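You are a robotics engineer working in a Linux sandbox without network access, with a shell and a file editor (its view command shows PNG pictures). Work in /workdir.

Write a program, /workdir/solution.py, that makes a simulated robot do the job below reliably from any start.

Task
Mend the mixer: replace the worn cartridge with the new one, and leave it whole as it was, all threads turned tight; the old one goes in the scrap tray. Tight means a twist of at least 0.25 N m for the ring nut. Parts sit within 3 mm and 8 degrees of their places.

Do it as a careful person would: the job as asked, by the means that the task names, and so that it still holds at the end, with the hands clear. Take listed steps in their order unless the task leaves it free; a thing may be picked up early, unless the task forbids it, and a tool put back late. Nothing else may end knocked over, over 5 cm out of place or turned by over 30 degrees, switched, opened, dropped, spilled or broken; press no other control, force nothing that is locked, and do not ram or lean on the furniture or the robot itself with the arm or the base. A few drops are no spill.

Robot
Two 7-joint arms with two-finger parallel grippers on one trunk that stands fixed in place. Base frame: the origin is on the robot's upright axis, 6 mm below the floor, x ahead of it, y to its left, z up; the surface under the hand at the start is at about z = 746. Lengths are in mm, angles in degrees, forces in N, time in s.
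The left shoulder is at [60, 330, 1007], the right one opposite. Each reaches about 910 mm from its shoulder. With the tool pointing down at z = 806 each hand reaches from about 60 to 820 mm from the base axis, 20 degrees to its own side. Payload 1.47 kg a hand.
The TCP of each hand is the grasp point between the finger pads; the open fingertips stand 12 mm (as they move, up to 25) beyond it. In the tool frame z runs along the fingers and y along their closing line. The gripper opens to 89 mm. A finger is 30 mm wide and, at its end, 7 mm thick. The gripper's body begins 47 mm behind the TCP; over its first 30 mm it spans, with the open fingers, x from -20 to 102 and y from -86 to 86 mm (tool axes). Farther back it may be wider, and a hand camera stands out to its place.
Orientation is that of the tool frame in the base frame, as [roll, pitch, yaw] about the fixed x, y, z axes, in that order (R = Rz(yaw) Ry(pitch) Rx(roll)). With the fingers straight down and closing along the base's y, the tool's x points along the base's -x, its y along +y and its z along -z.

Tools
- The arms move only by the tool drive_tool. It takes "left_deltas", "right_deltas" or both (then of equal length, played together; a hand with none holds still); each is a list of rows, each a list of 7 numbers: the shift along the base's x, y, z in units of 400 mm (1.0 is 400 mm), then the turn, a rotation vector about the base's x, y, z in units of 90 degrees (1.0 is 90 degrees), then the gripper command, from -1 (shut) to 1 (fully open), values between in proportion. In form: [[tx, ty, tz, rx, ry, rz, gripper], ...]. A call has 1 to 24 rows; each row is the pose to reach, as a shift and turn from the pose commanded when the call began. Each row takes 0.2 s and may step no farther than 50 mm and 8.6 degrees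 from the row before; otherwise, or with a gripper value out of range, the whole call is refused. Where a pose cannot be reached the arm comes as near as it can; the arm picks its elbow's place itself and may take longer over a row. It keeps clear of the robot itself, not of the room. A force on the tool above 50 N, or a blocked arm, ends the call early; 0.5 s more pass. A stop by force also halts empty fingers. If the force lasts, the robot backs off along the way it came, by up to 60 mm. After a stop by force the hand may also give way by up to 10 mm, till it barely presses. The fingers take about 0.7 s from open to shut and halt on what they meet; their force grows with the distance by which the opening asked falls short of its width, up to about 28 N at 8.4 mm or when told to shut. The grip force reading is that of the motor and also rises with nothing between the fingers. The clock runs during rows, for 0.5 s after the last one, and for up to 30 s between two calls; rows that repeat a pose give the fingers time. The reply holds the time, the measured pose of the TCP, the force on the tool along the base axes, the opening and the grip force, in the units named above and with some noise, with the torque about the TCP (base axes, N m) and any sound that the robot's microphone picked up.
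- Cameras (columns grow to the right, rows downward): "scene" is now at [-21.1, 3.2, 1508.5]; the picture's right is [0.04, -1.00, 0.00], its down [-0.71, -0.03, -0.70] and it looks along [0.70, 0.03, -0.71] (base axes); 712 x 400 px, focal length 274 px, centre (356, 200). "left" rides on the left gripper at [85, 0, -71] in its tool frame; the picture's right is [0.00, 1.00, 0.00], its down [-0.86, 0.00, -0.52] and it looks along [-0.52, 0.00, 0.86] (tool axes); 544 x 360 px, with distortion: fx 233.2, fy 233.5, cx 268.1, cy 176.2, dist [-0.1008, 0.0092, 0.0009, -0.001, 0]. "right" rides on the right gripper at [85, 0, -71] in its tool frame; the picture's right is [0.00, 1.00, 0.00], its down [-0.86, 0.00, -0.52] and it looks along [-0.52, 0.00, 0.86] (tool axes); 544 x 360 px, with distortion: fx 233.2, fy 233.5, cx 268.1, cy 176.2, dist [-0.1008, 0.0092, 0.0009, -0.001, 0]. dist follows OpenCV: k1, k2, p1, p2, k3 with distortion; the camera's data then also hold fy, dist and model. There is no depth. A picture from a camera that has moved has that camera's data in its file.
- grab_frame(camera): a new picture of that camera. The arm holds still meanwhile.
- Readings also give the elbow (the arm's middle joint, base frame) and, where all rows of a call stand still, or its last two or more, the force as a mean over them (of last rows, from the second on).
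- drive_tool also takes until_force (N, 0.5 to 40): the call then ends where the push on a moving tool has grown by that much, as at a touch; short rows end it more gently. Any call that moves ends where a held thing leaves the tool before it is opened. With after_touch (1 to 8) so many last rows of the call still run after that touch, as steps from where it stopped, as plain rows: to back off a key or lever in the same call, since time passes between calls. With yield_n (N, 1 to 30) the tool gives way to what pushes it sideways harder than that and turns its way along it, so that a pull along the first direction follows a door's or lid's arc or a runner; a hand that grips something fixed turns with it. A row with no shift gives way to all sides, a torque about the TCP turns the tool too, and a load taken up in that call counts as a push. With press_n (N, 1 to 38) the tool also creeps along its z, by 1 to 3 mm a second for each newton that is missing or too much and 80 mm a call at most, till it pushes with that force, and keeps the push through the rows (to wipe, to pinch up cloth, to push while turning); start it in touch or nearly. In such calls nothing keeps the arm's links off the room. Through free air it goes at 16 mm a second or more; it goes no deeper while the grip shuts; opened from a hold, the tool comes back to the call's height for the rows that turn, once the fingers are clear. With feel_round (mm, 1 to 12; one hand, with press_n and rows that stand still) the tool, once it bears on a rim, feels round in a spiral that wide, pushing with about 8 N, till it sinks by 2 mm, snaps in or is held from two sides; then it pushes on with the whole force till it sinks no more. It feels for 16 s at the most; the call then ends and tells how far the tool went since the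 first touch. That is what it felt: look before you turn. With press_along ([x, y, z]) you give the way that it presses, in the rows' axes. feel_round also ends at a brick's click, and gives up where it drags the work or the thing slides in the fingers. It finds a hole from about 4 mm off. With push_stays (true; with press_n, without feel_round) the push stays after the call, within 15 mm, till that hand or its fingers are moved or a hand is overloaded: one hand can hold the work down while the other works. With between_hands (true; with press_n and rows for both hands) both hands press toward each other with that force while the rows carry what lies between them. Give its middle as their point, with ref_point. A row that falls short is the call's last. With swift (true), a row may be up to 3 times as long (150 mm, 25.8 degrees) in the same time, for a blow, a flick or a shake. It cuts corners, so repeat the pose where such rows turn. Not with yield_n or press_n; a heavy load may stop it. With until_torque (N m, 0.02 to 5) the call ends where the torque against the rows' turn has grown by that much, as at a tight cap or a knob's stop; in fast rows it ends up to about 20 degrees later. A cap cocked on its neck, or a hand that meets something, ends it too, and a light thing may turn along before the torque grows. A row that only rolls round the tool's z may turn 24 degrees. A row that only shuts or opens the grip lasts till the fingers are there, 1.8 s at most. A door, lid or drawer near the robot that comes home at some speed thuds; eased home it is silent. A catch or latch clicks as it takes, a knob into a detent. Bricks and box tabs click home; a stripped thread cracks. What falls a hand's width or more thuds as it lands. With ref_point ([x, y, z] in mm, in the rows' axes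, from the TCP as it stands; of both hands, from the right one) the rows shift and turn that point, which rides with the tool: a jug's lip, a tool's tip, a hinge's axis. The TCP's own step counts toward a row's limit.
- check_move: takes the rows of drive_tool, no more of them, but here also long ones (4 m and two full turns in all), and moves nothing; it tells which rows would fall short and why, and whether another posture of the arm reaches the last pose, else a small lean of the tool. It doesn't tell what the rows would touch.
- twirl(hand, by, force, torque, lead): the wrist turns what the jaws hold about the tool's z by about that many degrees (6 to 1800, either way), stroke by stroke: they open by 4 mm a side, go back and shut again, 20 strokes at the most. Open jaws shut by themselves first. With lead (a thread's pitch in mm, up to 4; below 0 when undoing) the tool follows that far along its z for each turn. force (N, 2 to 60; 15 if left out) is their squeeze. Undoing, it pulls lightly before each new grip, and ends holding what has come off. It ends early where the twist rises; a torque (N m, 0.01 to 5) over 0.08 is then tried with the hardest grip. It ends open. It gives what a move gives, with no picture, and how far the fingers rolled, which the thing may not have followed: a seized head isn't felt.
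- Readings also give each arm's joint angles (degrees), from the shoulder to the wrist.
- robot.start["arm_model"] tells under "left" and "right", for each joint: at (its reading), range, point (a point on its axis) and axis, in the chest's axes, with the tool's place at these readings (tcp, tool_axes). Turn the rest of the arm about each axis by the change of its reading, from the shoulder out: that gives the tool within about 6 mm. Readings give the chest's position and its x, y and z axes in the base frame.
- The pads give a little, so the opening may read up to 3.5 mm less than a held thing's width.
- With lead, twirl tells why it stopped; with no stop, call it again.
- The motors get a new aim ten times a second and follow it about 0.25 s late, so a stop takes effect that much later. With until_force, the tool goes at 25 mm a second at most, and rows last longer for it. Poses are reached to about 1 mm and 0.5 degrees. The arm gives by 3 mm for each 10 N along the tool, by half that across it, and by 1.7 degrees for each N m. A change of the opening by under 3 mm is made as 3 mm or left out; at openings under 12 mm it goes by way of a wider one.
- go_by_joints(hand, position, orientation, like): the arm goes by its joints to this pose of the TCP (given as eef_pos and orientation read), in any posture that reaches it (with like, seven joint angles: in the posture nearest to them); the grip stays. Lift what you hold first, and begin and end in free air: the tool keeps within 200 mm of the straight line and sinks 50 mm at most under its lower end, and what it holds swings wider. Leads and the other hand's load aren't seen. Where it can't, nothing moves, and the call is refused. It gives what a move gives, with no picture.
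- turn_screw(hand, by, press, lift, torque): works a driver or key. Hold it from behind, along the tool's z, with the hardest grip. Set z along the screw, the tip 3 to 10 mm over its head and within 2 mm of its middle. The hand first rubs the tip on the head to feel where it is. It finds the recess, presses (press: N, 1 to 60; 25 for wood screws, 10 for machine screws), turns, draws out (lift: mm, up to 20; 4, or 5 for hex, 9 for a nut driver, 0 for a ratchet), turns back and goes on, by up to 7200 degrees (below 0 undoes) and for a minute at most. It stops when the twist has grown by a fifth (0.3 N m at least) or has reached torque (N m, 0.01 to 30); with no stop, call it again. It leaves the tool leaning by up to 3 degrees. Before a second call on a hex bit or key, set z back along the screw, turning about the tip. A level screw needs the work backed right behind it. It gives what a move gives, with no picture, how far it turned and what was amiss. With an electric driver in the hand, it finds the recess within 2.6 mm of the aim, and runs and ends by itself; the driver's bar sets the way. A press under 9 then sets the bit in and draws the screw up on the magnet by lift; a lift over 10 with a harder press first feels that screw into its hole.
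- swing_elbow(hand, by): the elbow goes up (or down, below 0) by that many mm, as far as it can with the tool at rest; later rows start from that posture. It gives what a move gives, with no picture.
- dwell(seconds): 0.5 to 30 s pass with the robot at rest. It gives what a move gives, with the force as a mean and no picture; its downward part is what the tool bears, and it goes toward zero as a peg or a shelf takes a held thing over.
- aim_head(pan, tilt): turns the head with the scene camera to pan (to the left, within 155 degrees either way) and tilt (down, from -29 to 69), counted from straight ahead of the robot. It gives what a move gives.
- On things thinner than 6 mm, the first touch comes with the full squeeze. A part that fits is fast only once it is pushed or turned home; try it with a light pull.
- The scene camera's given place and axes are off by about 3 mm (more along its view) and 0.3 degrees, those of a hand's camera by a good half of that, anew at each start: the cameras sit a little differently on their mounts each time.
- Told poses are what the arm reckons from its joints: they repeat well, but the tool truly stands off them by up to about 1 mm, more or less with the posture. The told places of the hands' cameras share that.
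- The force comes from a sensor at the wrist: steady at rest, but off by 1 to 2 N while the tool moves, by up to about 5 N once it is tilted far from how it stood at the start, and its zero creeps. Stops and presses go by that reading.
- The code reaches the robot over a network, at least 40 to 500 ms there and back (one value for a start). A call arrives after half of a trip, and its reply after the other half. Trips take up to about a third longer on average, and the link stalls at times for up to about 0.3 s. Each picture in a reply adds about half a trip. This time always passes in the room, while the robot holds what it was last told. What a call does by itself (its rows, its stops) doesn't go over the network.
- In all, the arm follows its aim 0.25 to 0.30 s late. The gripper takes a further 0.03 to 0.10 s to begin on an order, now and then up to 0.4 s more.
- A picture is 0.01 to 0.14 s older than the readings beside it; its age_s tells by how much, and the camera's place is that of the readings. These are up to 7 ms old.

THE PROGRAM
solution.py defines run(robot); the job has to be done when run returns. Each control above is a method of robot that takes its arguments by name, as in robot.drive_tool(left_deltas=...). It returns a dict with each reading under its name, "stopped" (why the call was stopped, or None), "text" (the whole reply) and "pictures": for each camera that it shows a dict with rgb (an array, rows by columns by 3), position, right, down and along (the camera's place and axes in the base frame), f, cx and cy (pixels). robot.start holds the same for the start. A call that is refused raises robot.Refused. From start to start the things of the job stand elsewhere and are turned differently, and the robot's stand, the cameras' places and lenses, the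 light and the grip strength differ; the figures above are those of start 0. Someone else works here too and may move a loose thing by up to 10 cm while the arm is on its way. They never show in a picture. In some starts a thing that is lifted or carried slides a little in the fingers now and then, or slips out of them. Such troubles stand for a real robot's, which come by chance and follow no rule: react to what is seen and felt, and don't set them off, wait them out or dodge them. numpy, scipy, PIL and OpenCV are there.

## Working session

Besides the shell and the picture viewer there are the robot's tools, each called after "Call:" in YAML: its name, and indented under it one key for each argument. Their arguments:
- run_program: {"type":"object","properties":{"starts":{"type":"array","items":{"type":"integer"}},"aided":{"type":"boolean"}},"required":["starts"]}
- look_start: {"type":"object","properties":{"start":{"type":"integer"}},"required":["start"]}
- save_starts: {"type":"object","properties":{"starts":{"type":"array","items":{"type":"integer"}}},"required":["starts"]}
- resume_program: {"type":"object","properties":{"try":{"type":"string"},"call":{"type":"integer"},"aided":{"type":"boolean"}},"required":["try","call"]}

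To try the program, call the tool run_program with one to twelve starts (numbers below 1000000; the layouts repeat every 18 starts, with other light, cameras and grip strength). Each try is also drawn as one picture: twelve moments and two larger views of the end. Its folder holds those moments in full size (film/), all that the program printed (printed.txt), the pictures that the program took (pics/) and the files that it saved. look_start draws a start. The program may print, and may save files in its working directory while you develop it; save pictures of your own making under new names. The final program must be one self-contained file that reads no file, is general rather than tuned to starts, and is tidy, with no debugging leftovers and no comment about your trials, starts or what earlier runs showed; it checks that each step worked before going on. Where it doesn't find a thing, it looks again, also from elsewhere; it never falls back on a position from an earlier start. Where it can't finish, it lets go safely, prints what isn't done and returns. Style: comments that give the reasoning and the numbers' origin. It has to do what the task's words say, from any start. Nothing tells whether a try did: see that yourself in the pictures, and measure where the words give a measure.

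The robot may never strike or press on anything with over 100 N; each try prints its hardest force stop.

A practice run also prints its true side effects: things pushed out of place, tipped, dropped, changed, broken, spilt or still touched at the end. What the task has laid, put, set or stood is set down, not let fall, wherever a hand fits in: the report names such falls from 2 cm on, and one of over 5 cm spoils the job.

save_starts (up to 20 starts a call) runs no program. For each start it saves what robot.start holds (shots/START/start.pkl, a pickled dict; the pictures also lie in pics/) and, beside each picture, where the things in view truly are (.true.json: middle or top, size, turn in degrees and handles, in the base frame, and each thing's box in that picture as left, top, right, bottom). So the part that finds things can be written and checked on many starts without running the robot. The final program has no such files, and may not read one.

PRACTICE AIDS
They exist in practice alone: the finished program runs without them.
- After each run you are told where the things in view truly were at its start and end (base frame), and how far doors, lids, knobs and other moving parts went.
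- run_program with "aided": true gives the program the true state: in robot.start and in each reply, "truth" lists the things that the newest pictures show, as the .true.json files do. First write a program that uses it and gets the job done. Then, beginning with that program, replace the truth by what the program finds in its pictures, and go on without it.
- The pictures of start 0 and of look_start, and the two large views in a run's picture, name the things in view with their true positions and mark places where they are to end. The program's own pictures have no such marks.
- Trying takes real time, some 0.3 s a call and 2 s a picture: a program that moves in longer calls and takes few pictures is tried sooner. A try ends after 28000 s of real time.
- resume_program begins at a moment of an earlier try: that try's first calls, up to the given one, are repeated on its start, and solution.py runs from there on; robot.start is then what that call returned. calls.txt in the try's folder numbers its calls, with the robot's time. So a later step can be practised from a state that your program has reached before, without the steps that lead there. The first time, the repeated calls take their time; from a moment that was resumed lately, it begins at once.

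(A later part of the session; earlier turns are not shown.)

```bash
cd /workdir; wc -l src/*.py; cat src/20_view.py
```

```text
  126 src/00_geometry.py
  240 src/20_view.py
  342 src/30_things.py
  205 src/40_hand.py
  197 src/50_bench.py
  152 src/60_plan.py
  365 src/70_job.py
 1627 total
# ------------------------------------------------------------------------------------------------------------ pictures

def tip_reach(opening):
    """How far the fingertips stand beyond the TCP. They swing on 55 mm links, which gives the told 12 to 25 mm."""
    return math.sqrt(55.0 ** 2 - ((opening - 18.0) / 2) ** 2) - 30.1


def disc(across):
    return cv2.getStructuringElement(cv2.MORPH_ELLIPSE, (across, across))


def camera_pose(picture):
    return frame(picture['position'], np.column_stack([picture[axis] for axis in ('right', 'down', 'along')]))


class View:
    """A hand camera's picture, with the tool's pose, the camera's place on the tool and the fingers' opening.
    Light, colour cast and grain differ between pictures, so hues and edges are judged against the picture itself."""

    def __init__(self, picture, tool, mount, opening):
        self.rgb, self.tool, self.opening = picture['rgb'], tool, opening
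        self.camera = tool @ mount
        self.eye = place_of(self.camera)
        self.focal = np.array([picture['f'], picture.get('fy', picture['f'])])
        self.centre = np.array([picture['cx'], picture['cy']])
        self.dist = picture.get('dist', np.zeros(5))
        self.rows, self.columns = self.rgb.shape[:2]

    def project(self, points):
        """OpenCV's lens model, capped well outside the picture, where its polynomial would fold back."""
        local = moved(inv(self.camera), points)
        x, y = np.moveaxis(local[..., :2] / np.maximum(local[..., 2:], 1.0), -1, 0)
        k1, k2, p1, p2, k3 = self.dist
        r2 = np.minimum(x * x + y * y, 4.0)
        radial = 1 + r2 * (k1 + r2 * (k2 + r2 * k3)) + 2 * (p1 * y + p2 * x)
        return np.stack([x * radial + p2 * r2, y * radial + p1 * r2], -1) * self.focal + self.centre

    def index(self, points):
        """Row and column at which points show; what falls outside the picture lands on its border."""
        pixels = np.rint(np.clip(self.project(points), 0, [self.columns - 1, self.rows - 1])).astype(int)
        return pixels[..., 1], pixels[..., 0]

    @cached_property
    def cover(self):
        """0 where the room shows, 1 on the fingers and their links (their corners in the tool's axes, with 1 to 3 mm
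        to spare), 2 on the border and on the gripper's body, which fills the lowest 36 rows."""
        cover = np.zeros((self.rows, self.columns), np.uint8)
        half, tip = self.opening / 2, tip_reach(self.opening)
        corners = [(17, half + 10, tip + 1), (17, half - 2, tip + 1), (-16, half - 2, tip), (-16, half - 2, -70),
                   (0, 64 + half / 2, -70), (16, 64 + half / 2, -55), (16, half + 22, tip - 44)]
        for side in SIDES:
            cv2.fillPoly(cover, [np.int32(self.project(moved(self.tool, np.multiply(corners, [1, side, 1]))))], 1)
        cover[-36:] = cover[:3] = cover[:, :3] = cover[:, -3:] = 2
        return cover

    def shows(self, points):
        """Which points the gripper leaves in sight. The camera sits midway: no finger hides what is between them."""
        between = np.abs(moved(inv(self.tool), points)[..., 1]) < self.opening / 2 - 0.5
        return self.cover[self.index(points)] <= between

    @cached_property
    def hues(self):
        """Log red/green and log blue/green, less the camera's colour cast as the grey gripper body shows it."""
        tones = np.log(cv2.GaussianBlur(self.rgb.astype(np.float32), (0, 0), 1.0) + 4)
        hues = tones[..., ::2] - tones[..., 1:2]
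        middle = self.columns // 2
        return hues - np.median(hues[-6:, middle - 60:middle + 60], axis=(0, 1))

    @cached_property
    def slopes(self):
        """The colour gradient's products xx, xy, yy, in units of the picture's grain (most of it is bare table)."""
        smooth = cv2.GaussianBlur(self.rgb.astype(np.float32), (0, 0), 0.8)
        light = cv2.GaussianBlur(smooth, (0, 0), 6) + 25                   # so that edges in the shade count too
        dx, dy = (cv2.Scharr(smooth, cv2.CV_32F, *order) / light for order in ((1, 0), (0, 1)))
        slopes = np.dstack([(dx * dx).sum(2), (dx * dy).sum(2), (dy * dy).sum(2)])
        return slopes / max(np.percentile(slopes[::3, ::3, 0] + slopes[::3, ::3, 2], 40), 0.02)

    @cached_property
    def bare(self):
        """Where the bare table shows: the largest patch that has the commonest hue and no edges (slopes under about
        three times the grain). Glare may wash out half of that hue."""
        calm = (cv2.GaussianBlur(self.slopes[..., 0] + self.slopes[..., 2], (0, 0), 1.2) < 8) & (self.cover == 0)
        wood = np.median(self.hues[calm], axis=0)
        wooden = norm(cv2.GaussianBlur(self.hues, (0, 0), 1.5) - wood, axis=2) < 0.12 + 0.55 * norm(wood)
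        patches = cv2.morphologyEx(np.uint8(calm & wooden), cv2.MORPH_OPEN, np.ones((5, 5)))
        labels = cv2.connectedComponents(patches, connectivity=4)[1]
        return labels == 1 + np.argmax(np.bincount(labels.ravel(), minlength=2)[1:])

    def steepness(self, pixels, normals):
        """How strong an edge runs across each normal, for a row of pixels per normal."""
        xx, xy, yy = np.moveaxis(cv2.remap(self.slopes, np.float32(pixels), None, cv2.INTER_CUBIC), -1, 0)
        nx, ny = normals[:, :1], normals[:, 1:]
        across = xx * nx * nx + 2 * xy * nx * ny + yy * ny * ny
        return np.sqrt(np.maximum(across - 2 * (xx + yy - across), 0))

    @cached_property
    def edge_maps(self):
        """For each of 12 directions, near 1 within a pixel or two of a thin edge that runs that way (give or take
        20 degrees). An edge counts from 2 to 3.5 times the grain on, and in full at 6 times."""
        xx, xy, yy = np.moveaxis(self.slopes, -1, 0)
        angle, size = np.arctan2(2 * xy, xx - yy) / 2, np.sqrt(np.hypot(2 * xy, xx - yy))
        dx, dy = np.int16(20 * size * np.cos(angle)), np.int16(20 * size * np.sin(angle))
        worth = (cv2.Canny(dx, dy, 20 * 2, 20 * 3.5, L2gradient=True) > 0) * np.minimum(size / 6, 1)
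        maps = [worth * np.clip(4 * np.cos(2 * (angle - k * math.pi / 12)) - 2.6, 0, 1) for k in range(12)]
        return np.array([cv2.GaussianBlur(cv2.dilate(m, np.ones((3, 3))), (0, 0), 0.8) for m in maps], np.float16)


REACHES = (4, 3, 2, 2, 1.5)        # how many pixels to either side a fit looks for an edge, round by round


class Shape:
    """A thing's form about the middle of its foot: a turned profile (radius, height; from the foot outward, up and
    inward again), blocks along its x (from x, to x, half width, bottom, top, rise toward the far end) and lines."""

    SPACING = 2.5                                    # between the outline's points: 2 to 6 pixels
    RAY = np.cumsum(np.linspace(0.8, 4.5, 45))       # steps along a line of sight, out to the tap's size

    def __init__(self, profile=(), blocks=(), lines=(), scale=1.0):
        self.profile = scale * np.array(profile, float).reshape(-1, 2)
        self.blocks = scale * np.array(blocks, float).reshape(-1, 6)
        lines = list(scale * np.array(lines, float))
        for x0, x1, half, z0, z1, rise in self.blocks:
            corners = np.array([(x, y, z + up) for x, up in ((x0, 0), (x1, rise))
                                for y in (-half, half) for z in (z0, z1)])
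            lines += [corners[[k, k + bit]] for k in range(8) for bit in (1, 2, 4) if not k & bit]
        self.creases = [self.line(*ends) for ends in lines]
        self.bends = []                                                    # gentle ones, which show only as contour
        for before, corner, after in zip(np.roll(self.profile, 1, 0), self.profile, np.roll(self.profile, -1, 0)):
            if abs(wrap(bearing(after - corner) - bearing(corner - before))) < 40:
                self.bends.append((self.rim(*corner), corner - before, after - corner))
            elif corner[0] > 0:
                self.creases.append(self.rim(*corner))
        self.points = np.vstack(self.creases + [rim for rim, _, _ in self.bends])[:, :3]
        self.section = np.zeros((800, 400), np.uint8)                      # the profile's area, 5 cells to the mm
        if len(self.profile):
            cv2.fillPoly(self.section, [np.int32(np.rint(5 * self.profile + [0, 1]))], 1)
            self.section = cv2.erode(self.section, np.ones((5, 5)))        # lest a wall hide its own contour

    def line(self, start, end):
        """Points along a line, each followed by its tangent."""
        count = max(1, round(norm(end - start) / self.SPACING))
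        shares = (np.arange(count)[:, None] + 0.5) / count
        return np.hstack([start + shares * (end - start), np.tile((end - start) / norm(end - start), (count, 1))])

    def rim(self, radius, height):
        """Points round a circle, each followed by its tangent."""
        angles = np.linspace(0, 2 * math.pi, 4 * math.ceil(math.pi / 2 * radius / self.SPACING), endpoint=False)
        cos, sin = np.cos(angles), np.sin(angles)
        return np.column_stack([radius * cos, radius * sin, 0 * cos + height, -sin, cos, 0 * cos])

    def contains(self, points):
        x, y, z = np.moveaxis(points, -1, 0)
        row, column = np.clip(5 * z + 1.5, 0, 799), np.clip(5 * np.hypot(x, y) + 0.5, 0, 399)
        inside = self.section[row.astype(int), column.astype(int)] > 0
        for x0, x1, half, z0, z1, rise in self.blocks:
            level = z - rise * (x - x0) / (x1 - x0)
            inside |= np.min([x - x0, x1 - x, half - np.abs(y), level - z0, z1 - level], axis=0) > 0.15
        return inside

    def outline(self, pose, view):
        """The creases and the round walls' contours that the view can see: points and their normals in the picture."""
        eye = moved(inv(pose), view.eye)
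        pieces = list(self.creases)
        for rim, *walls in self.bends:                                     # a contour where just one wall faces the eye
            sight = eye - rim[:, :3]
            outward = (sight[:, :2] * rim[:, :2]).sum(1) / norm(rim[0, :2])
            faces = [dz * outward > dr * sight[:, 2] for dr, dz in walls]
            pieces.append(rim[faces[0] != faces[1]])
        for (r0, z0), (r1, z1) in zip(self.profile, self.profile[1:]):     # the two lines where the sight grazes a wall
            cos = (r0 + (r1 - r0) * (eye[2] - z0) / (z1 - z0)) / max(norm(eye[:2]), 1e-6) if z1 > z0 else math.inf
            if abs(cos) < 1:
                for angle in math.atan2(eye[1], eye[0]) + math.acos(cos) * np.array(SIDES):
                    way = np.array([math.cos(angle), math.sin(angle)])
                    pieces.append(self.line(at(r0 * way, z0), at(r1 * way, z1)))
        points, tangents = np.hsplit(np.vstack(pieces), 2)
        sights = (eye - points) / norm(eye - points, axis=1, keepdims=True)
        hidden = self.contains(points[:, None] + self.RAY[:, None] * sights[:, None]).any(1)
        seen = ~hidden & view.shows(moved(pose, points))
        points, ahead = moved(pose, points[seen]), moved(pose, points[seen] + tangents[seen])
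        along = view.project(ahead) - view.project(points)
        return points, along[:, ::-1] * [1, -1] / (norm(along, axis=1, keepdims=True) + 1e-9)

    def scores(self, pose, views, shifts):
        """For each shift of the pose, the outline's points on the pictures' edges, less the 30 % that clutter gives."""
        scores = np.zeros(len(shifts))
        for view in views:
            points, normals = self.outline(pose, view)
            ways = np.rint(np.arctan2(normals[:, 1], normals[:, 0]) * 12 / math.pi).astype(int) % 12
            scores += view.edge_maps[(ways, *view.index(points + shifts[:, None]))].sum(1, float) - 0.3 * len(points)
        return scores

    def score(self, pose, views):
        """Unlike a match, this doesn't grow when a pose hides a faint piece of the outline behind a finger."""
        return self.scores(pose, views, np.zeros((1, 3)))[0]

    def misfits(self, pose, view, freedoms, reach):
        """A row for each point of the outline: how many pixels off the best edge within reach is, how sure that edge
        is (0 to 1), and by how many pixels each freedom moves the point toward it."""
        points, normals = self.outline(pose, view)
        if not len(points):
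            return np.zeros((0, 2 + len(freedoms)))
        offsets, pixels = np.arange(-reach, reach + 0.01, 0.125), view.project(points)
        steep = view.steepness(pixels[:, None] + offsets[:, None] * normals[:, None], normals)
        peaks = (steep[:, 1:-1] >= steep[:, :-2]) & (steep[:, 1:-1] > steep[:, 2:])
        worth = peaks * np.maximum(steep[:, 1:-1] - 1.5, 0)
        best = np.argmax(np.sqrt(worth) * np.exp(-(offsets[1:-1] / reach) ** 2), axis=1)
        nudged = np.array([view.project(points + 0.01 * moved(way, points)) for way in freedoms])
        return np.column_stack([offsets[1:-1][best], np.minimum(worth[np.arange(len(best)), best] / 3, 1),
                                100 * ((nudged - pixels) * normals).sum(2).T])

    def fit(self, pose, views, freedoms, reaches=REACHES):
        """Draws the outline onto the nearest edges, by least squares in which far edges count for little.
        Gives the pose and its match: the share of the outline that has an edge within a pixel."""
        freedoms, amounts, start = np.array(freedoms), np.zeros(len(freedoms)), pose
        for reach in reaches:
            rows = np.vstack([self.misfits(pose, view, freedoms, reach) for view in views])
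            gaps, weights, rates = rows[:, 0], rows[:, 1], rows[:, 2:]
            step = np.zeros(len(freedoms))
            for _ in range(5):
                trust = weights / (1 + ((gaps - rates @ step) / (0.3 * reach)) ** 2)
                step = np.linalg.solve(rates.T * trust @ rates + np.eye(len(step)), rates.T @ (trust * gaps) - amounts)
            amounts += step
            pose = expm(np.tensordot(amounts, freedoms, 1)) @ start
        return pose, float((weights * (np.abs(gaps - rates @ step) < 1)).sum() / (len(gaps) + 5))


# The contour of the fully open fingers (30 mm wide, 7 mm thick, 89 mm apart) as their camera sees it, in tool axes.
FINGERS = Shape(lines=[np.multiply(ends, [1, side, 1]) for side in SIDES for ends in (
    ((11, 44.4, 10.4), (-11, 44.4, 10.4)), ((-14.1, 44.4, 5), (-14.1, 44.4, -28)),
    ((15, 46.5, 10.5), (15, 51, 10.5)), ((15, 52, 8), (15, 52, -3)))])


def true_mount(view):
    """The camera sits some mm off its told place on the tool, and the parts have about 1 mm of play.
    The open fingers in its picture show where it is. None if they don't match well."""
    view.cover = np.zeros_like(view.cover)
    seen, match = FINGERS.fit(view.tool, [view], [slide(6 * axis) for axis in (X, Y, UP)], (12, 9, 6, 4, 3, 2, 2))
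    return inv(seen) @ view.camera if match > 0.7 else None
```

```bash
cd /workdir; cat src/00_geometry.py src/30_things.py
```

```text
"""Replaces the worn cartridge of a mixer tap.

Lever, dome, stop ring and ring nut come off and are parked on the table, the worn cartridge goes into the scrap
tray, the new one into the tap, and the four parts go back. Every thing is found by laying its outline over the hand
cameras' pictures: on the table before it is gripped, in the fingers before it is put anywhere, and once more after
it is let go. A part that has fallen or been moved is looked for, stood up if need be, and taken again.

Lengths are in mm, angles in degrees, forces in N; poses are 4 x 4 matrices.
"""
import collections
import contextlib
import itertools
import math
from functools import cache, cached_property

import cv2
import numpy as np
from numpy.linalg import inv, norm
from scipy.linalg import expm
from scipy.spatial.transform import Rotation

X, Y, UP = np.eye(3)
SIDES = (-1, 1)


class Trouble(Exception):
    """A step failed and the program knows no way on."""


class Lost(Exception):
    """The carried part has left the fingers."""


# ------------------------------------------------------------------------------------------------------------ geometry

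def wrap(angle):
    return (angle + 180.0) % 360.0 - 180.0


def bearing(vector):
    return math.degrees(math.atan2(vector[1], vector[0]))


def at(xy, z):
    return np.array([xy[0], xy[1], z], float)


def frame(place=(0, 0, 0), axes=np.eye(3)):
    pose = np.eye(4)
    pose[:3, :3], pose[:3, 3] = axes, place
    return pose


def turn(rotvec, about=(0, 0, 0)):
    axes = Rotation.from_rotvec(rotvec, degrees=True).as_matrix()
    return frame(about - axes @ about, axes)


def rotvec_of(pose):
    return Rotation.from_matrix(pose[:3, :3]).as_rotvec(degrees=True)


def swing_between(start, end):
    """The least turn that takes one direction into another."""
    return Rotation.align_vectors([end], [start])[0].as_rotvec(degrees=True)


def place_of(pose):
    return pose[:3, 3].copy()


def heading_of(pose):
    return bearing(pose[:3, 0])


def tilt_of(pose):
    """0 for a part that stands upright, 180 for a tool that points straight down."""
    return math.degrees(math.acos(np.clip(pose[2, 2], -1, 1)))


def raised(pose, by):
    return frame(by * UP) @ pose


def moved(pose, points):
    return np.asarray(points, float) @ pose[:3, :3].T + pose[:3, 3]


def apart(a, b):
    """Level distance between two poses."""
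    return norm(a[:2, 3] - b[:2, 3])


def alike(a, b, mm, degrees):
    return apart(a, b) < mm and norm(rotvec_of(a @ inv(b))) < degrees


def standing(place, heading=0.0):
    return frame(place) @ turn(heading * UP)


def tool_pose(place, heading, lean=0.0):
    """Fingers down with the camera's side toward `heading`; `lean` tips the camera's side up."""
    return standing(place, heading) @ turn(-lean * Y) @ turn(180 * X)


def plumb(tool):
    """The same tool pose, swung till the fingers point straight down."""
    return turn(swing_between(tool[:3, 2], -UP), place_of(tool)) @ tool


# The ways in which a fit may change a pose, each scaled to how far off the pose is likely to be.

def slide(by):
    return frame(by) - np.eye(4)


def swing(rotvec, about):
    cross = np.cross(np.eye(3), np.radians(rotvec))
    return frame(-cross @ about, np.eye(3) + cross) - np.eye(4)


def grow(share, about):
    return frame(-share * about, (1 + share) * np.eye(3)) - np.eye(4)


# -------------------------------------------------------------------------------------------------------------- things

# Hues as the lowest and the highest (log red/green, log blue/green). They are wide, since the outline decides.
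SLATE = (-1, 0.08), (-0.02, 1)
BLUE = (-3, 0.25), (-0.05, 3)
YELLOW = (-0.2, -4), (0.6, -0.5)
BRASS = (-0.1, -4), (0.7, -0.3)
RED = (0.35, -1.2), (3, 0.9)
BROWN = (0, -0.9), (0.7, -0.03)
CHROME = (-0.3, -0.1), (0.1, 0.35)

# Matches that make a thing beyond doubt, found anywhere, confirmed where it is expected, and worth a second look.
# Bare wood gives about 0.1; chrome mirrors the table, so that half of its contour may not show.
SURE, FOUND, CONFIRMED, LIKELY = 0.6, 0.5, 0.4, 0.3

# The forms, as measured in close pictures and between the fingers, for a lever hub of 40 mm. All parts of the tap
# scale together, so their size is found once, on the whole tap. Spout, handle and lug point along x.
TAP = dict(
    profile=[(0, 3.7), (26, 3.7), (25.6, 40), (24.7, 79.3), (19, 79.3), (19, 95), (0, 95)],
    blocks=[(-53.1, 53.1, 67.3, 0, 3.7, 0), (24, 114, 12.3, 43, 50.2, 11)])
WHOLE_TAP = dict(
    profile=TAP['profile'][:4] + [(24.7, 102), (23.8, 107), (21, 111), (20, 114.5), (20, 131), (17.4, 138.3),
                                  (6.6, 138.3), (6.6, 138.4), (0, 138.4)],
    blocks=TAP['blocks'] + [(19, 76.7, 9.2, 130.5, 133.5, 7.6)])
LEVER = dict(
    profile=[(0, 0.1), (6.3, 0.1), (6.3, 0), (19.5, 0), (20.1, 17.3), (17.4, 23.8), (6.6, 23.8), (6.6, 23.9),
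             (0, 23.9)],
    blocks=[(19, 76.4, 9.3, 16, 18.6, 8)])
DOME = dict(
    profile=[(22.7, 0), (25, 0), (25, 23), (24.3, 27), (20.8, 31), (16, 34.3), (12.2, 34.5), (13.5, 30), (21, 19)])
RING = dict(profile=[(12.5, 0), (16, 0), (16, 7.8), (12.5, 7.8)])
NUT = dict(profile=[(19, 0), (22.3, 0), (22.3, 14.5), (12, 14.5), (12, 12.6), (19, 12.6)])
CARTRIDGE = dict(
    profile=[(0, 0), (16.4, 0), (16.4, 8.3), (16.5, 8.3), (16.5, 35.1), (11.3, 35.1), (11.3, 51.6), (0, 51.6)],
    blocks=[(-4.1, 4.1, 4.1, 51.6, 69.7, 0), (16, 19.2, 2.6, 22.2, 34.2, 0)])
# Of the tray only the rim is drawn, outside and inside, without its rounded corners.
TRAY_RIM, TRAY_FLOOR = 27, 3.5
TRAY = dict(lines=[((side * x, -38, TRAY_RIM), (side * x, 38, TRAY_RIM)) for side in SIDES for x in (62.5, 59)]
            + [((-52, side * y, TRAY_RIM), (52, side * y, TRAY_RIM)) for side in SIDES for y in (48, 44.5)])


class Thing:
    """Something known by its outline and by the hue of a circle (radius, height) on it.
    headings: those that a search has to try, as far as its symmetry leaves them different."""

    def __init__(self, name, form, hues, circle, headings, scale=1.0):
        self.name, self.hues, self.headings = name, hues, headings
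        self.shape = Shape(**form, scale=scale)
        self.circle = self.shape.rim(*np.multiply(circle, scale))[:, :3]
        self.pose, self.strayed = None, False

    def coloured(self, view):
        return cv2.inRange(view.hues, *np.float32(self.hues)) > 0

    def heights(self, pose=None):
        return moved(self.pose if pose is None else pose, self.shape.points)[:, 2]

    def rests(self):
        """The ways it can stand upright, about the origin."""
        heading = 0 if self.pose is None else heading_of(self.pose)
        return [turn((heading + more) * UP) for more in self.headings]

    def fit(self, pose, views, more=(), reaches=REACHES):
        """Slides and turns it on the table (and in `more` ways). Gives the pose and its match, which counts in full
        only if some view shows the right hue on 30 % of the circle."""
        freedoms = [slide(5 * X), slide(5 * Y), *more]
        if len(self.headings) > 1 or 45 < tilt_of(pose) < 135:
            freedoms.append(swing(8 * UP, place_of(pose)))
        pose, match = self.shape.fit(pose, views, freedoms, reaches)
        share = max(self.coloured(view)[view.index(moved(pose, self.circle))].mean() for view in views)
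        return pose, match * min(1.0, 0.4 + 2 * share)

    def likely_places(self, views, places):
        """Those at which no view shows bare table and some view shows its hue. Even a ring on edge fills a seventh of
        the square round it."""
        def filled(view, where):
            span = int(2.5 * radius * view.focal[0] / max(view.eye[2] - places[0, 2] - height, 80))
            return cv2.blur(np.float32(where), (span, span))[view.index(places + height * UP)] > 1 / 7

        radius, _, height = self.circle[0]
        hued = [filled(view, self.coloured(view) & ~view.bare & (view.cover == 0)) & view.shows(places + height * UP)
                for view in views]
        return places[np.any(hued, axis=0) & np.all([filled(view, ~view.bare) for view in views], axis=0)]

    def search(self, views, places, rests):
        """The pose that the views bear out best among these places and ways of resting, and its match."""
        places, size = self.likely_places(views, places), 40 + 2 * self.circle[0, 0]
        # The outline changes with the angle of view, so it is drawn anew for each tile of places.
        tiles = np.unique((places - places[:1])[:, :2] // size, axis=0, return_inverse=True)[1].ravel()
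        guesses = []
        for tile in set(tiles):
            group = places[tiles == tile]
            middle, showing = group.mean(0), [view for view in views if view.shows(group).any()]
            for rest in rests:
                scores = self.shape.scores(frame(middle) @ rest, showing, group - middle)
                guesses.append((scores.max(), frame(group[scores.argmax()]) @ rest))
        guesses.sort(key=lambda guess: -guess[0])
        finds = [self.fit(pose, views) for _, pose in guesses[:8]]
        return max(finds, key=lambda find: find[1] * self.shape.score(find[0], views), default=(None, 0.0))

    def haunts(self, places):
        """Where to search for it: places, each lot with the ways in which it may rest there."""
        return [(places, self.rests())]

    def guesses(self, views, places):
        finds = [self.search(views, *haunt) for haunt in self.haunts(places)]
        return [pose for pose, match in finds if match > LIKELY]


class Tray(Thing):
    def __init__(self):
        super().__init__('scrap tray', TRAY, YELLOW, (35, 15), range(0, 180, 6))

    def fit(self, pose, views, more=(), reaches=(6, *REACHES)):
        """Its length and its width may each be some percent off the drawing."""
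        stretches = [pose @ np.diag(shares) @ inv(pose) for shares in 0.01 * np.eye(4)[:2]]
        pose, match = super().fit(pose, views, [*more, *stretches], reaches)
        return standing(place_of(pose), heading_of(pose)), match

    def holds(self, part):
        """Whether the part's middle is inside the rim, and no higher than when it stands on the floor."""
        x, y, z = moved(inv(self.pose) @ part.pose, part.tall / 2 * UP)
        return abs(x) < 55 and abs(y) < 40 and z < TRAY_FLOOR + part.tall / 2 + 6


class Part(Thing):
    """A part of the tap. A grip is the tool's pose in the part's axes.

    fixing: what keeps it on the tap: 'snap', 'thread', 'lug' or 'none'
    seat: its foot's height in the tap
    laid: how far over its seat it may stop when it has slid on freely
    width: across the wall that is gripped
    band: how far over its foot the pads begin, so as to miss what is under it
    lean: how far the tool may lean on it at the tap
    pressed_at: the opening at which the fingertips fit its top
    rolls: the turns about its axis at which it can lie on its side
    """

    def __init__(self, name, form, hues, circle, scale, *, fixing, seat, laid, width, band, lean,
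                 headings=(0,), pressed_at=0, rolls=(0,)):
        super().__init__(name, form, hues, circle, headings, scale)
        self.seat, self.laid, self.width, self.band = np.multiply([seat, laid, width, band], scale)
        self.fixing, self.lean, self.pressed_at, self.rolls = fixing, lean, pressed_at, rolls
        (self.radius, self.crown), self.tall = self.shape.profile.max(0), self.shape.points[:, 2].max()
        self.span = 2 * self.radius + 12                                   # the opening that clears it by 6 mm a side
        self.lying = frame((self.band, 0, self.radius)) @ turn(-90 * Y)
        self.upturned = raised(turn(180 * X), self.crown)
        self.home = self.grip = None

    def haunts(self, places):
        """It may have fallen on another face, or back on the tap, straight or cocked. The stop ring's outline is the
        same either way up, and a cartridge doesn't stand on its stem."""
        def all_round(faces):
            return [turn(heading * UP) @ face for face in faces for heading in range(0, 360, 9)]

        haunts = [(places, self.rests()), (places, all_round(self.lying @ turn(roll * UP) for roll in self.rolls))]
        if self.fixing in ('snap', 'thread'):
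            haunts.append((places, [rest @ self.upturned for rest in self.rests()]))
        if self.pose is not None and apart(self.pose, self.home) < 80:
            shifts = list(itertools.product(range(-10, 11, 2), range(-10, 11, 2), range(0, 45, 3)))
            haunts.append((place_of(self.home) + np.outer(np.arange(45), UP), self.rests()))
            haunts.append((place_of(self.home) + shifts, all_round(turn(tilt * Y) for tilt in (10, 20, 30))))
        return haunts

    def gap(self, hand):
        """How far over its place in the tap the hand holds it."""
        return (hand.pose @ inv(self.grip))[2, 3] - self.home[2, 3]

    def grip_from(self, side, lean, band):
        """The grip that has the pads' lowest corner at the height `band`. The more the tool leans, the nearer that
        corner comes to the axis (upright: half a finger's width), so that the pads still cover the wall's middle."""
        tool, sign = tool_pose((0, 0, 0), 0, lean), math.copysign(1, lean)
        corner = moved(tool, (-15 * sign, 0, tip_reach(self.width)))
        out = sign * np.interp(abs(lean), (5, 30, 62, 90), (-15, -min(7, self.tall / 2), -1.5, 12))
        return turn(side * UP) @ frame((out, 0, band) - corner) @ tool

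    def fingers(self, grip):
        return moved(grip, gripper_points(round(self.width)))

    def leaves_foot_free(self, grip):
        return self.fingers(grip)[:, 2].min() > self.band - 4

    def clears_ground(self, grip, pose):
        return self.fingers(pose @ grip)[:, 2].min() > self.heights(pose).min() + 0.5

    @cached_property
    def all_grips(self):
        """Grips with a cost: the usual one from the top, one from the foot and one 10 mm up the wall. A part that lies
        is stood up by the leans of 28 and 62 degrees, which add up to a right angle. Taken 6 mm less deep from the
        side, it lets the tool tilt round it without a finger meeting the table."""
        kinds = [(0, np.eye(4), self.band), (20, self.upturned, max(self.crown - 11, self.band))]
        if self.tall > 20:
            kinds.append((25, np.eye(4), 10))
        leans = {sign * lean for sign in SIDES for lean in (0, 5, 10, 15, 20, 28, 40, 62, 90)}
        grips = [(cost, end @ self.grip_from(side, lean, band))
                 for cost, end, band in kinds for side in range(0, 360, 10) for lean in leans]
        grips += [(cost + 15, grip @ frame(-6 * UP)) for cost, grip in grips if abs(tilt_of(grip) - 90) < 1]
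        return [(cost, grip) for cost, grip in grips
                if not gripper_meets(moved(inv(grip), self.shape.points), self.span - 3)]

    def grips(self, from_tap, to_tap):
        """Those that serve at the tap, if it comes from there or goes there. To unscrew, the tool stands upright."""
        if not from_tap and not to_tap:
            return self.all_grips
        lean = 0 if from_tap and self.fixing == 'thread' else self.lean
        return [(cost, grip) for cost, grip in self.all_grips
                if tilt_of(grip) > 179 - lean and self.leaves_foot_free(grip)]

    def second_grips(self, first):
        """Usual, upright grips that leave room for another hand, which holds the part by the grip `first`."""
        fingers = self.fingers(first)
        return [grip for cost, grip in self.all_grips
                if not cost and tilt_of(grip) > 179 and not gripper_meets(moved(inv(grip), fingers), self.width, 3.5)]

    @cached_property
    def passing_grips(self):
        """Grips from the foot or the side, out of which the other hand can take it by the top."""
        return [(cost, grip) for cost, grip in self.all_grips if tilt_of(grip) < 91 and self.second_grips(grip)]


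class StopRing(Part):
    """Only a lead-in at the foot of its bore, 2.1 mm deep, tells its two faces apart."""

    def __init__(self, scale):
        super().__init__('stop ring', RING, RED, (14, 6), scale, fixing='none', seat=99.3, laid=3,
                         width=31.2, band=1.0, lean=5)
        self.bore = self.shape.profile[:, 0].min()

    def read_face(self, view):
        """Sets which face is up from a very close picture; False if that doesn't show the ring. The bore's far wall
        darkens evenly on the way down, but by 40 % at once where a lead-in ends; half of that counts."""
        steps, pose = np.arange(-5, 5, 0.5), standing(at(place_of(self.pose), self.heights().min()))
        shifts = np.array(list(itertools.product(steps, steps, range(-3, 4))))
        shift = shifts[self.shape.scores(pose, [view], shifts).argmax()]
        pose, match = self.fit(frame(shift) @ pose, [view], [slide(UP)])
        far = bearing(place_of(pose) - view.eye)
        wall = np.array([moved(pose @ turn((far + angle) * UP), self.bore * X) for angle in range(-45, 46)])
        above, below, deeper = (view.rgb[view.index(wall + (self.tall - depth) * UP)].mean() + 1
                                for depth in (1.3, 2.8, 4.3))
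        if match > CONFIRMED:
            self.pose = pose @ self.upturned if below / above < 0.8 * deeper / below else pose
        return match > CONFIRMED


class Cartridge(Part):
    """It is held by its neck, and its lug has to enter the slot on the spout's side of the tap."""

    def __init__(self, name, hues, scale):
        super().__init__(name, CARTRIDGE, hues, (12, 30), scale, fixing='lug', seat=59.2, laid=33.5,
                         width=22.9, band=38.3, lean=20, headings=range(0, 90, 15), rolls=(0, 45))

    def fit(self, pose, views, more=(), reaches=REACHES):
        """It may have rolled any way, and the square stem matches at each quarter turn: the lug tells, if it shows."""
        pose, _ = super().fit(pose, views, more, reaches)
        lying = tilt_of(pose) > 45
        spins = [pose @ turn(angle * UP) for angle in range(0, 360, 10 if lying else 90)]
        scores = np.array([self.shape.score(spun, views) for spun in spins])
        pose = spins[scores.argmax() if scores.max() > scores[0] + 3 else 0]
        roll = [swing(8 * pose[:3, 2], place_of(pose))] if lying else []
        return super().fit(pose, views, [*more, *roll], (3, 2, 1.5))

    def grips(self, from_tap, to_tap):
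        """Steep grips go on its body: the neck is shorter than a pad is wide. On its way into the tap the camera has
        to see the lug, which a finger hides from 55 degrees on."""
        grips = [(cost, grip, abs(heading_of(grip)) if to_tap else 0)
                 for cost, grip in super().grips(from_tap, to_tap) if cost or tilt_of(grip) > 145]
        return [(cost + 0.2 * aside, grip) for cost, grip, aside in grips if aside < 55]


def make_parts(scale):
    return (Part('lever', LEVER, CHROME, (12, 22), scale, fixing='snap', seat=114.5, laid=5,
                 width=40.0, band=2.5, lean=15, headings=range(0, 360, 5), rolls=(-98, 98)),
            Part('dome', DOME, CHROME, (18, 31), scale, fixing='snap', seat=79.3, laid=5,
                 width=49.3, band=2.5, lean=15, pressed_at=22),
            StopRing(scale),
            Part('ring nut', NUT, BRASS, (17, 13), scale, fixing='thread', seat=85.0, laid=7.5,
                 width=44.0, band=1.8, lean=10),
            Cartridge('worn cartridge', BROWN, scale),
            Cartridge('new cartridge', BLUE, scale))


class Table:
    """A map of all that the arms reach in front of the robot: where the table is bare, and how high things stand."""

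    CELL, CORNER, CELLS = 3.0, np.array([280.0, -660.0]), (270, 440)
    LOW = 12                                  # a height that is no hindrance: over the tap's plate, under the rest

    def __init__(self):
        self.level = 746.0                    # the task's figure, good to about 10 mm till the tap is measured
        self.known = np.zeros(self.CELLS, np.uint8)
        self.things = []

    def places(self, where):
        cells = np.argwhere(where)
        if not len(cells):
            raise Trouble('no free table is to be seen')
        return np.column_stack([self.CORNER + self.CELL * cells, np.full(len(cells), self.level)])

    def index(self, points):
        cells = np.clip(np.rint((points[..., :2] - self.CORNER) / self.CELL).astype(int), 0, np.subtract(self.CELLS, 1))
        return cells[..., 0], cells[..., 1]

    def distance_from(self, where):
        return self.CELL * cv2.distanceTransform(np.uint8(where == 0), cv2.DIST_L2, 5)

    def know(self, cells):
        """Gaps of under 15 mm between known cells are grain or the edges of shadows."""
        self.known = cv2.morphologyEx(np.uint8(cells), cv2.MORPH_CLOSE, np.ones((5, 5)))

    def chart(self, views):
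        """A cell is bare if any view shows it so; the others may have had something in the way."""
        places = self.places(np.ones(self.CELLS))
        self.know(np.any([view.bare[view.index(places)] for view in views], axis=0).reshape(self.CELLS))

    def top(self, unseen=70):
        """The places where something may stand: known ones, and those up to `unseen` mm from them (a thing hides its
        own place, the tray by half its length)."""
        return self.places(self.distance_from(self.known) < unseen)

    def enter(self, thing):
        """What a found thing and 12 mm of shadow cover is no longer unknown."""
        self.things.append(thing)
        hull = cv2.convexHull(np.int32(np.column_stack(self.index(moved(thing.pose, thing.shape.points))[::-1])))
        self.know(self.known | (self.distance_from(cv2.fillConvexPoly(np.zeros_like(self.known), hull, 1)) < 12))

    def relief(self, without=()):
        """Heights over the table, a cell too wide and too high. What is unknown is taken to rise away from the robot
        as the instruction card does: at 70 degrees, to 270 mm."""
        heights = np.zeros(self.CELLS, np.float32)
        for row in range(1, self.CELLS[0]):
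            heights[row] = np.where(self.known[row], 0, np.minimum(heights[row - 1] + 2.75 * self.CELL, 270))
        for thing in self.things:
            if thing not in without:
                points, edges = moved(thing.pose, thing.shape.points), np.zeros_like(heights)
                np.maximum.at(edges, self.index(points), points[:, 2] - self.level + self.CELL)
                heights = np.maximum(heights, cv2.morphologyEx(edges, cv2.MORPH_CLOSE, disc(11)))
        return cv2.dilate(heights, disc(3))

    def clearance(self, points, relief):
        return (points[:, 2] - self.level - relief[self.index(points)]).min()
```

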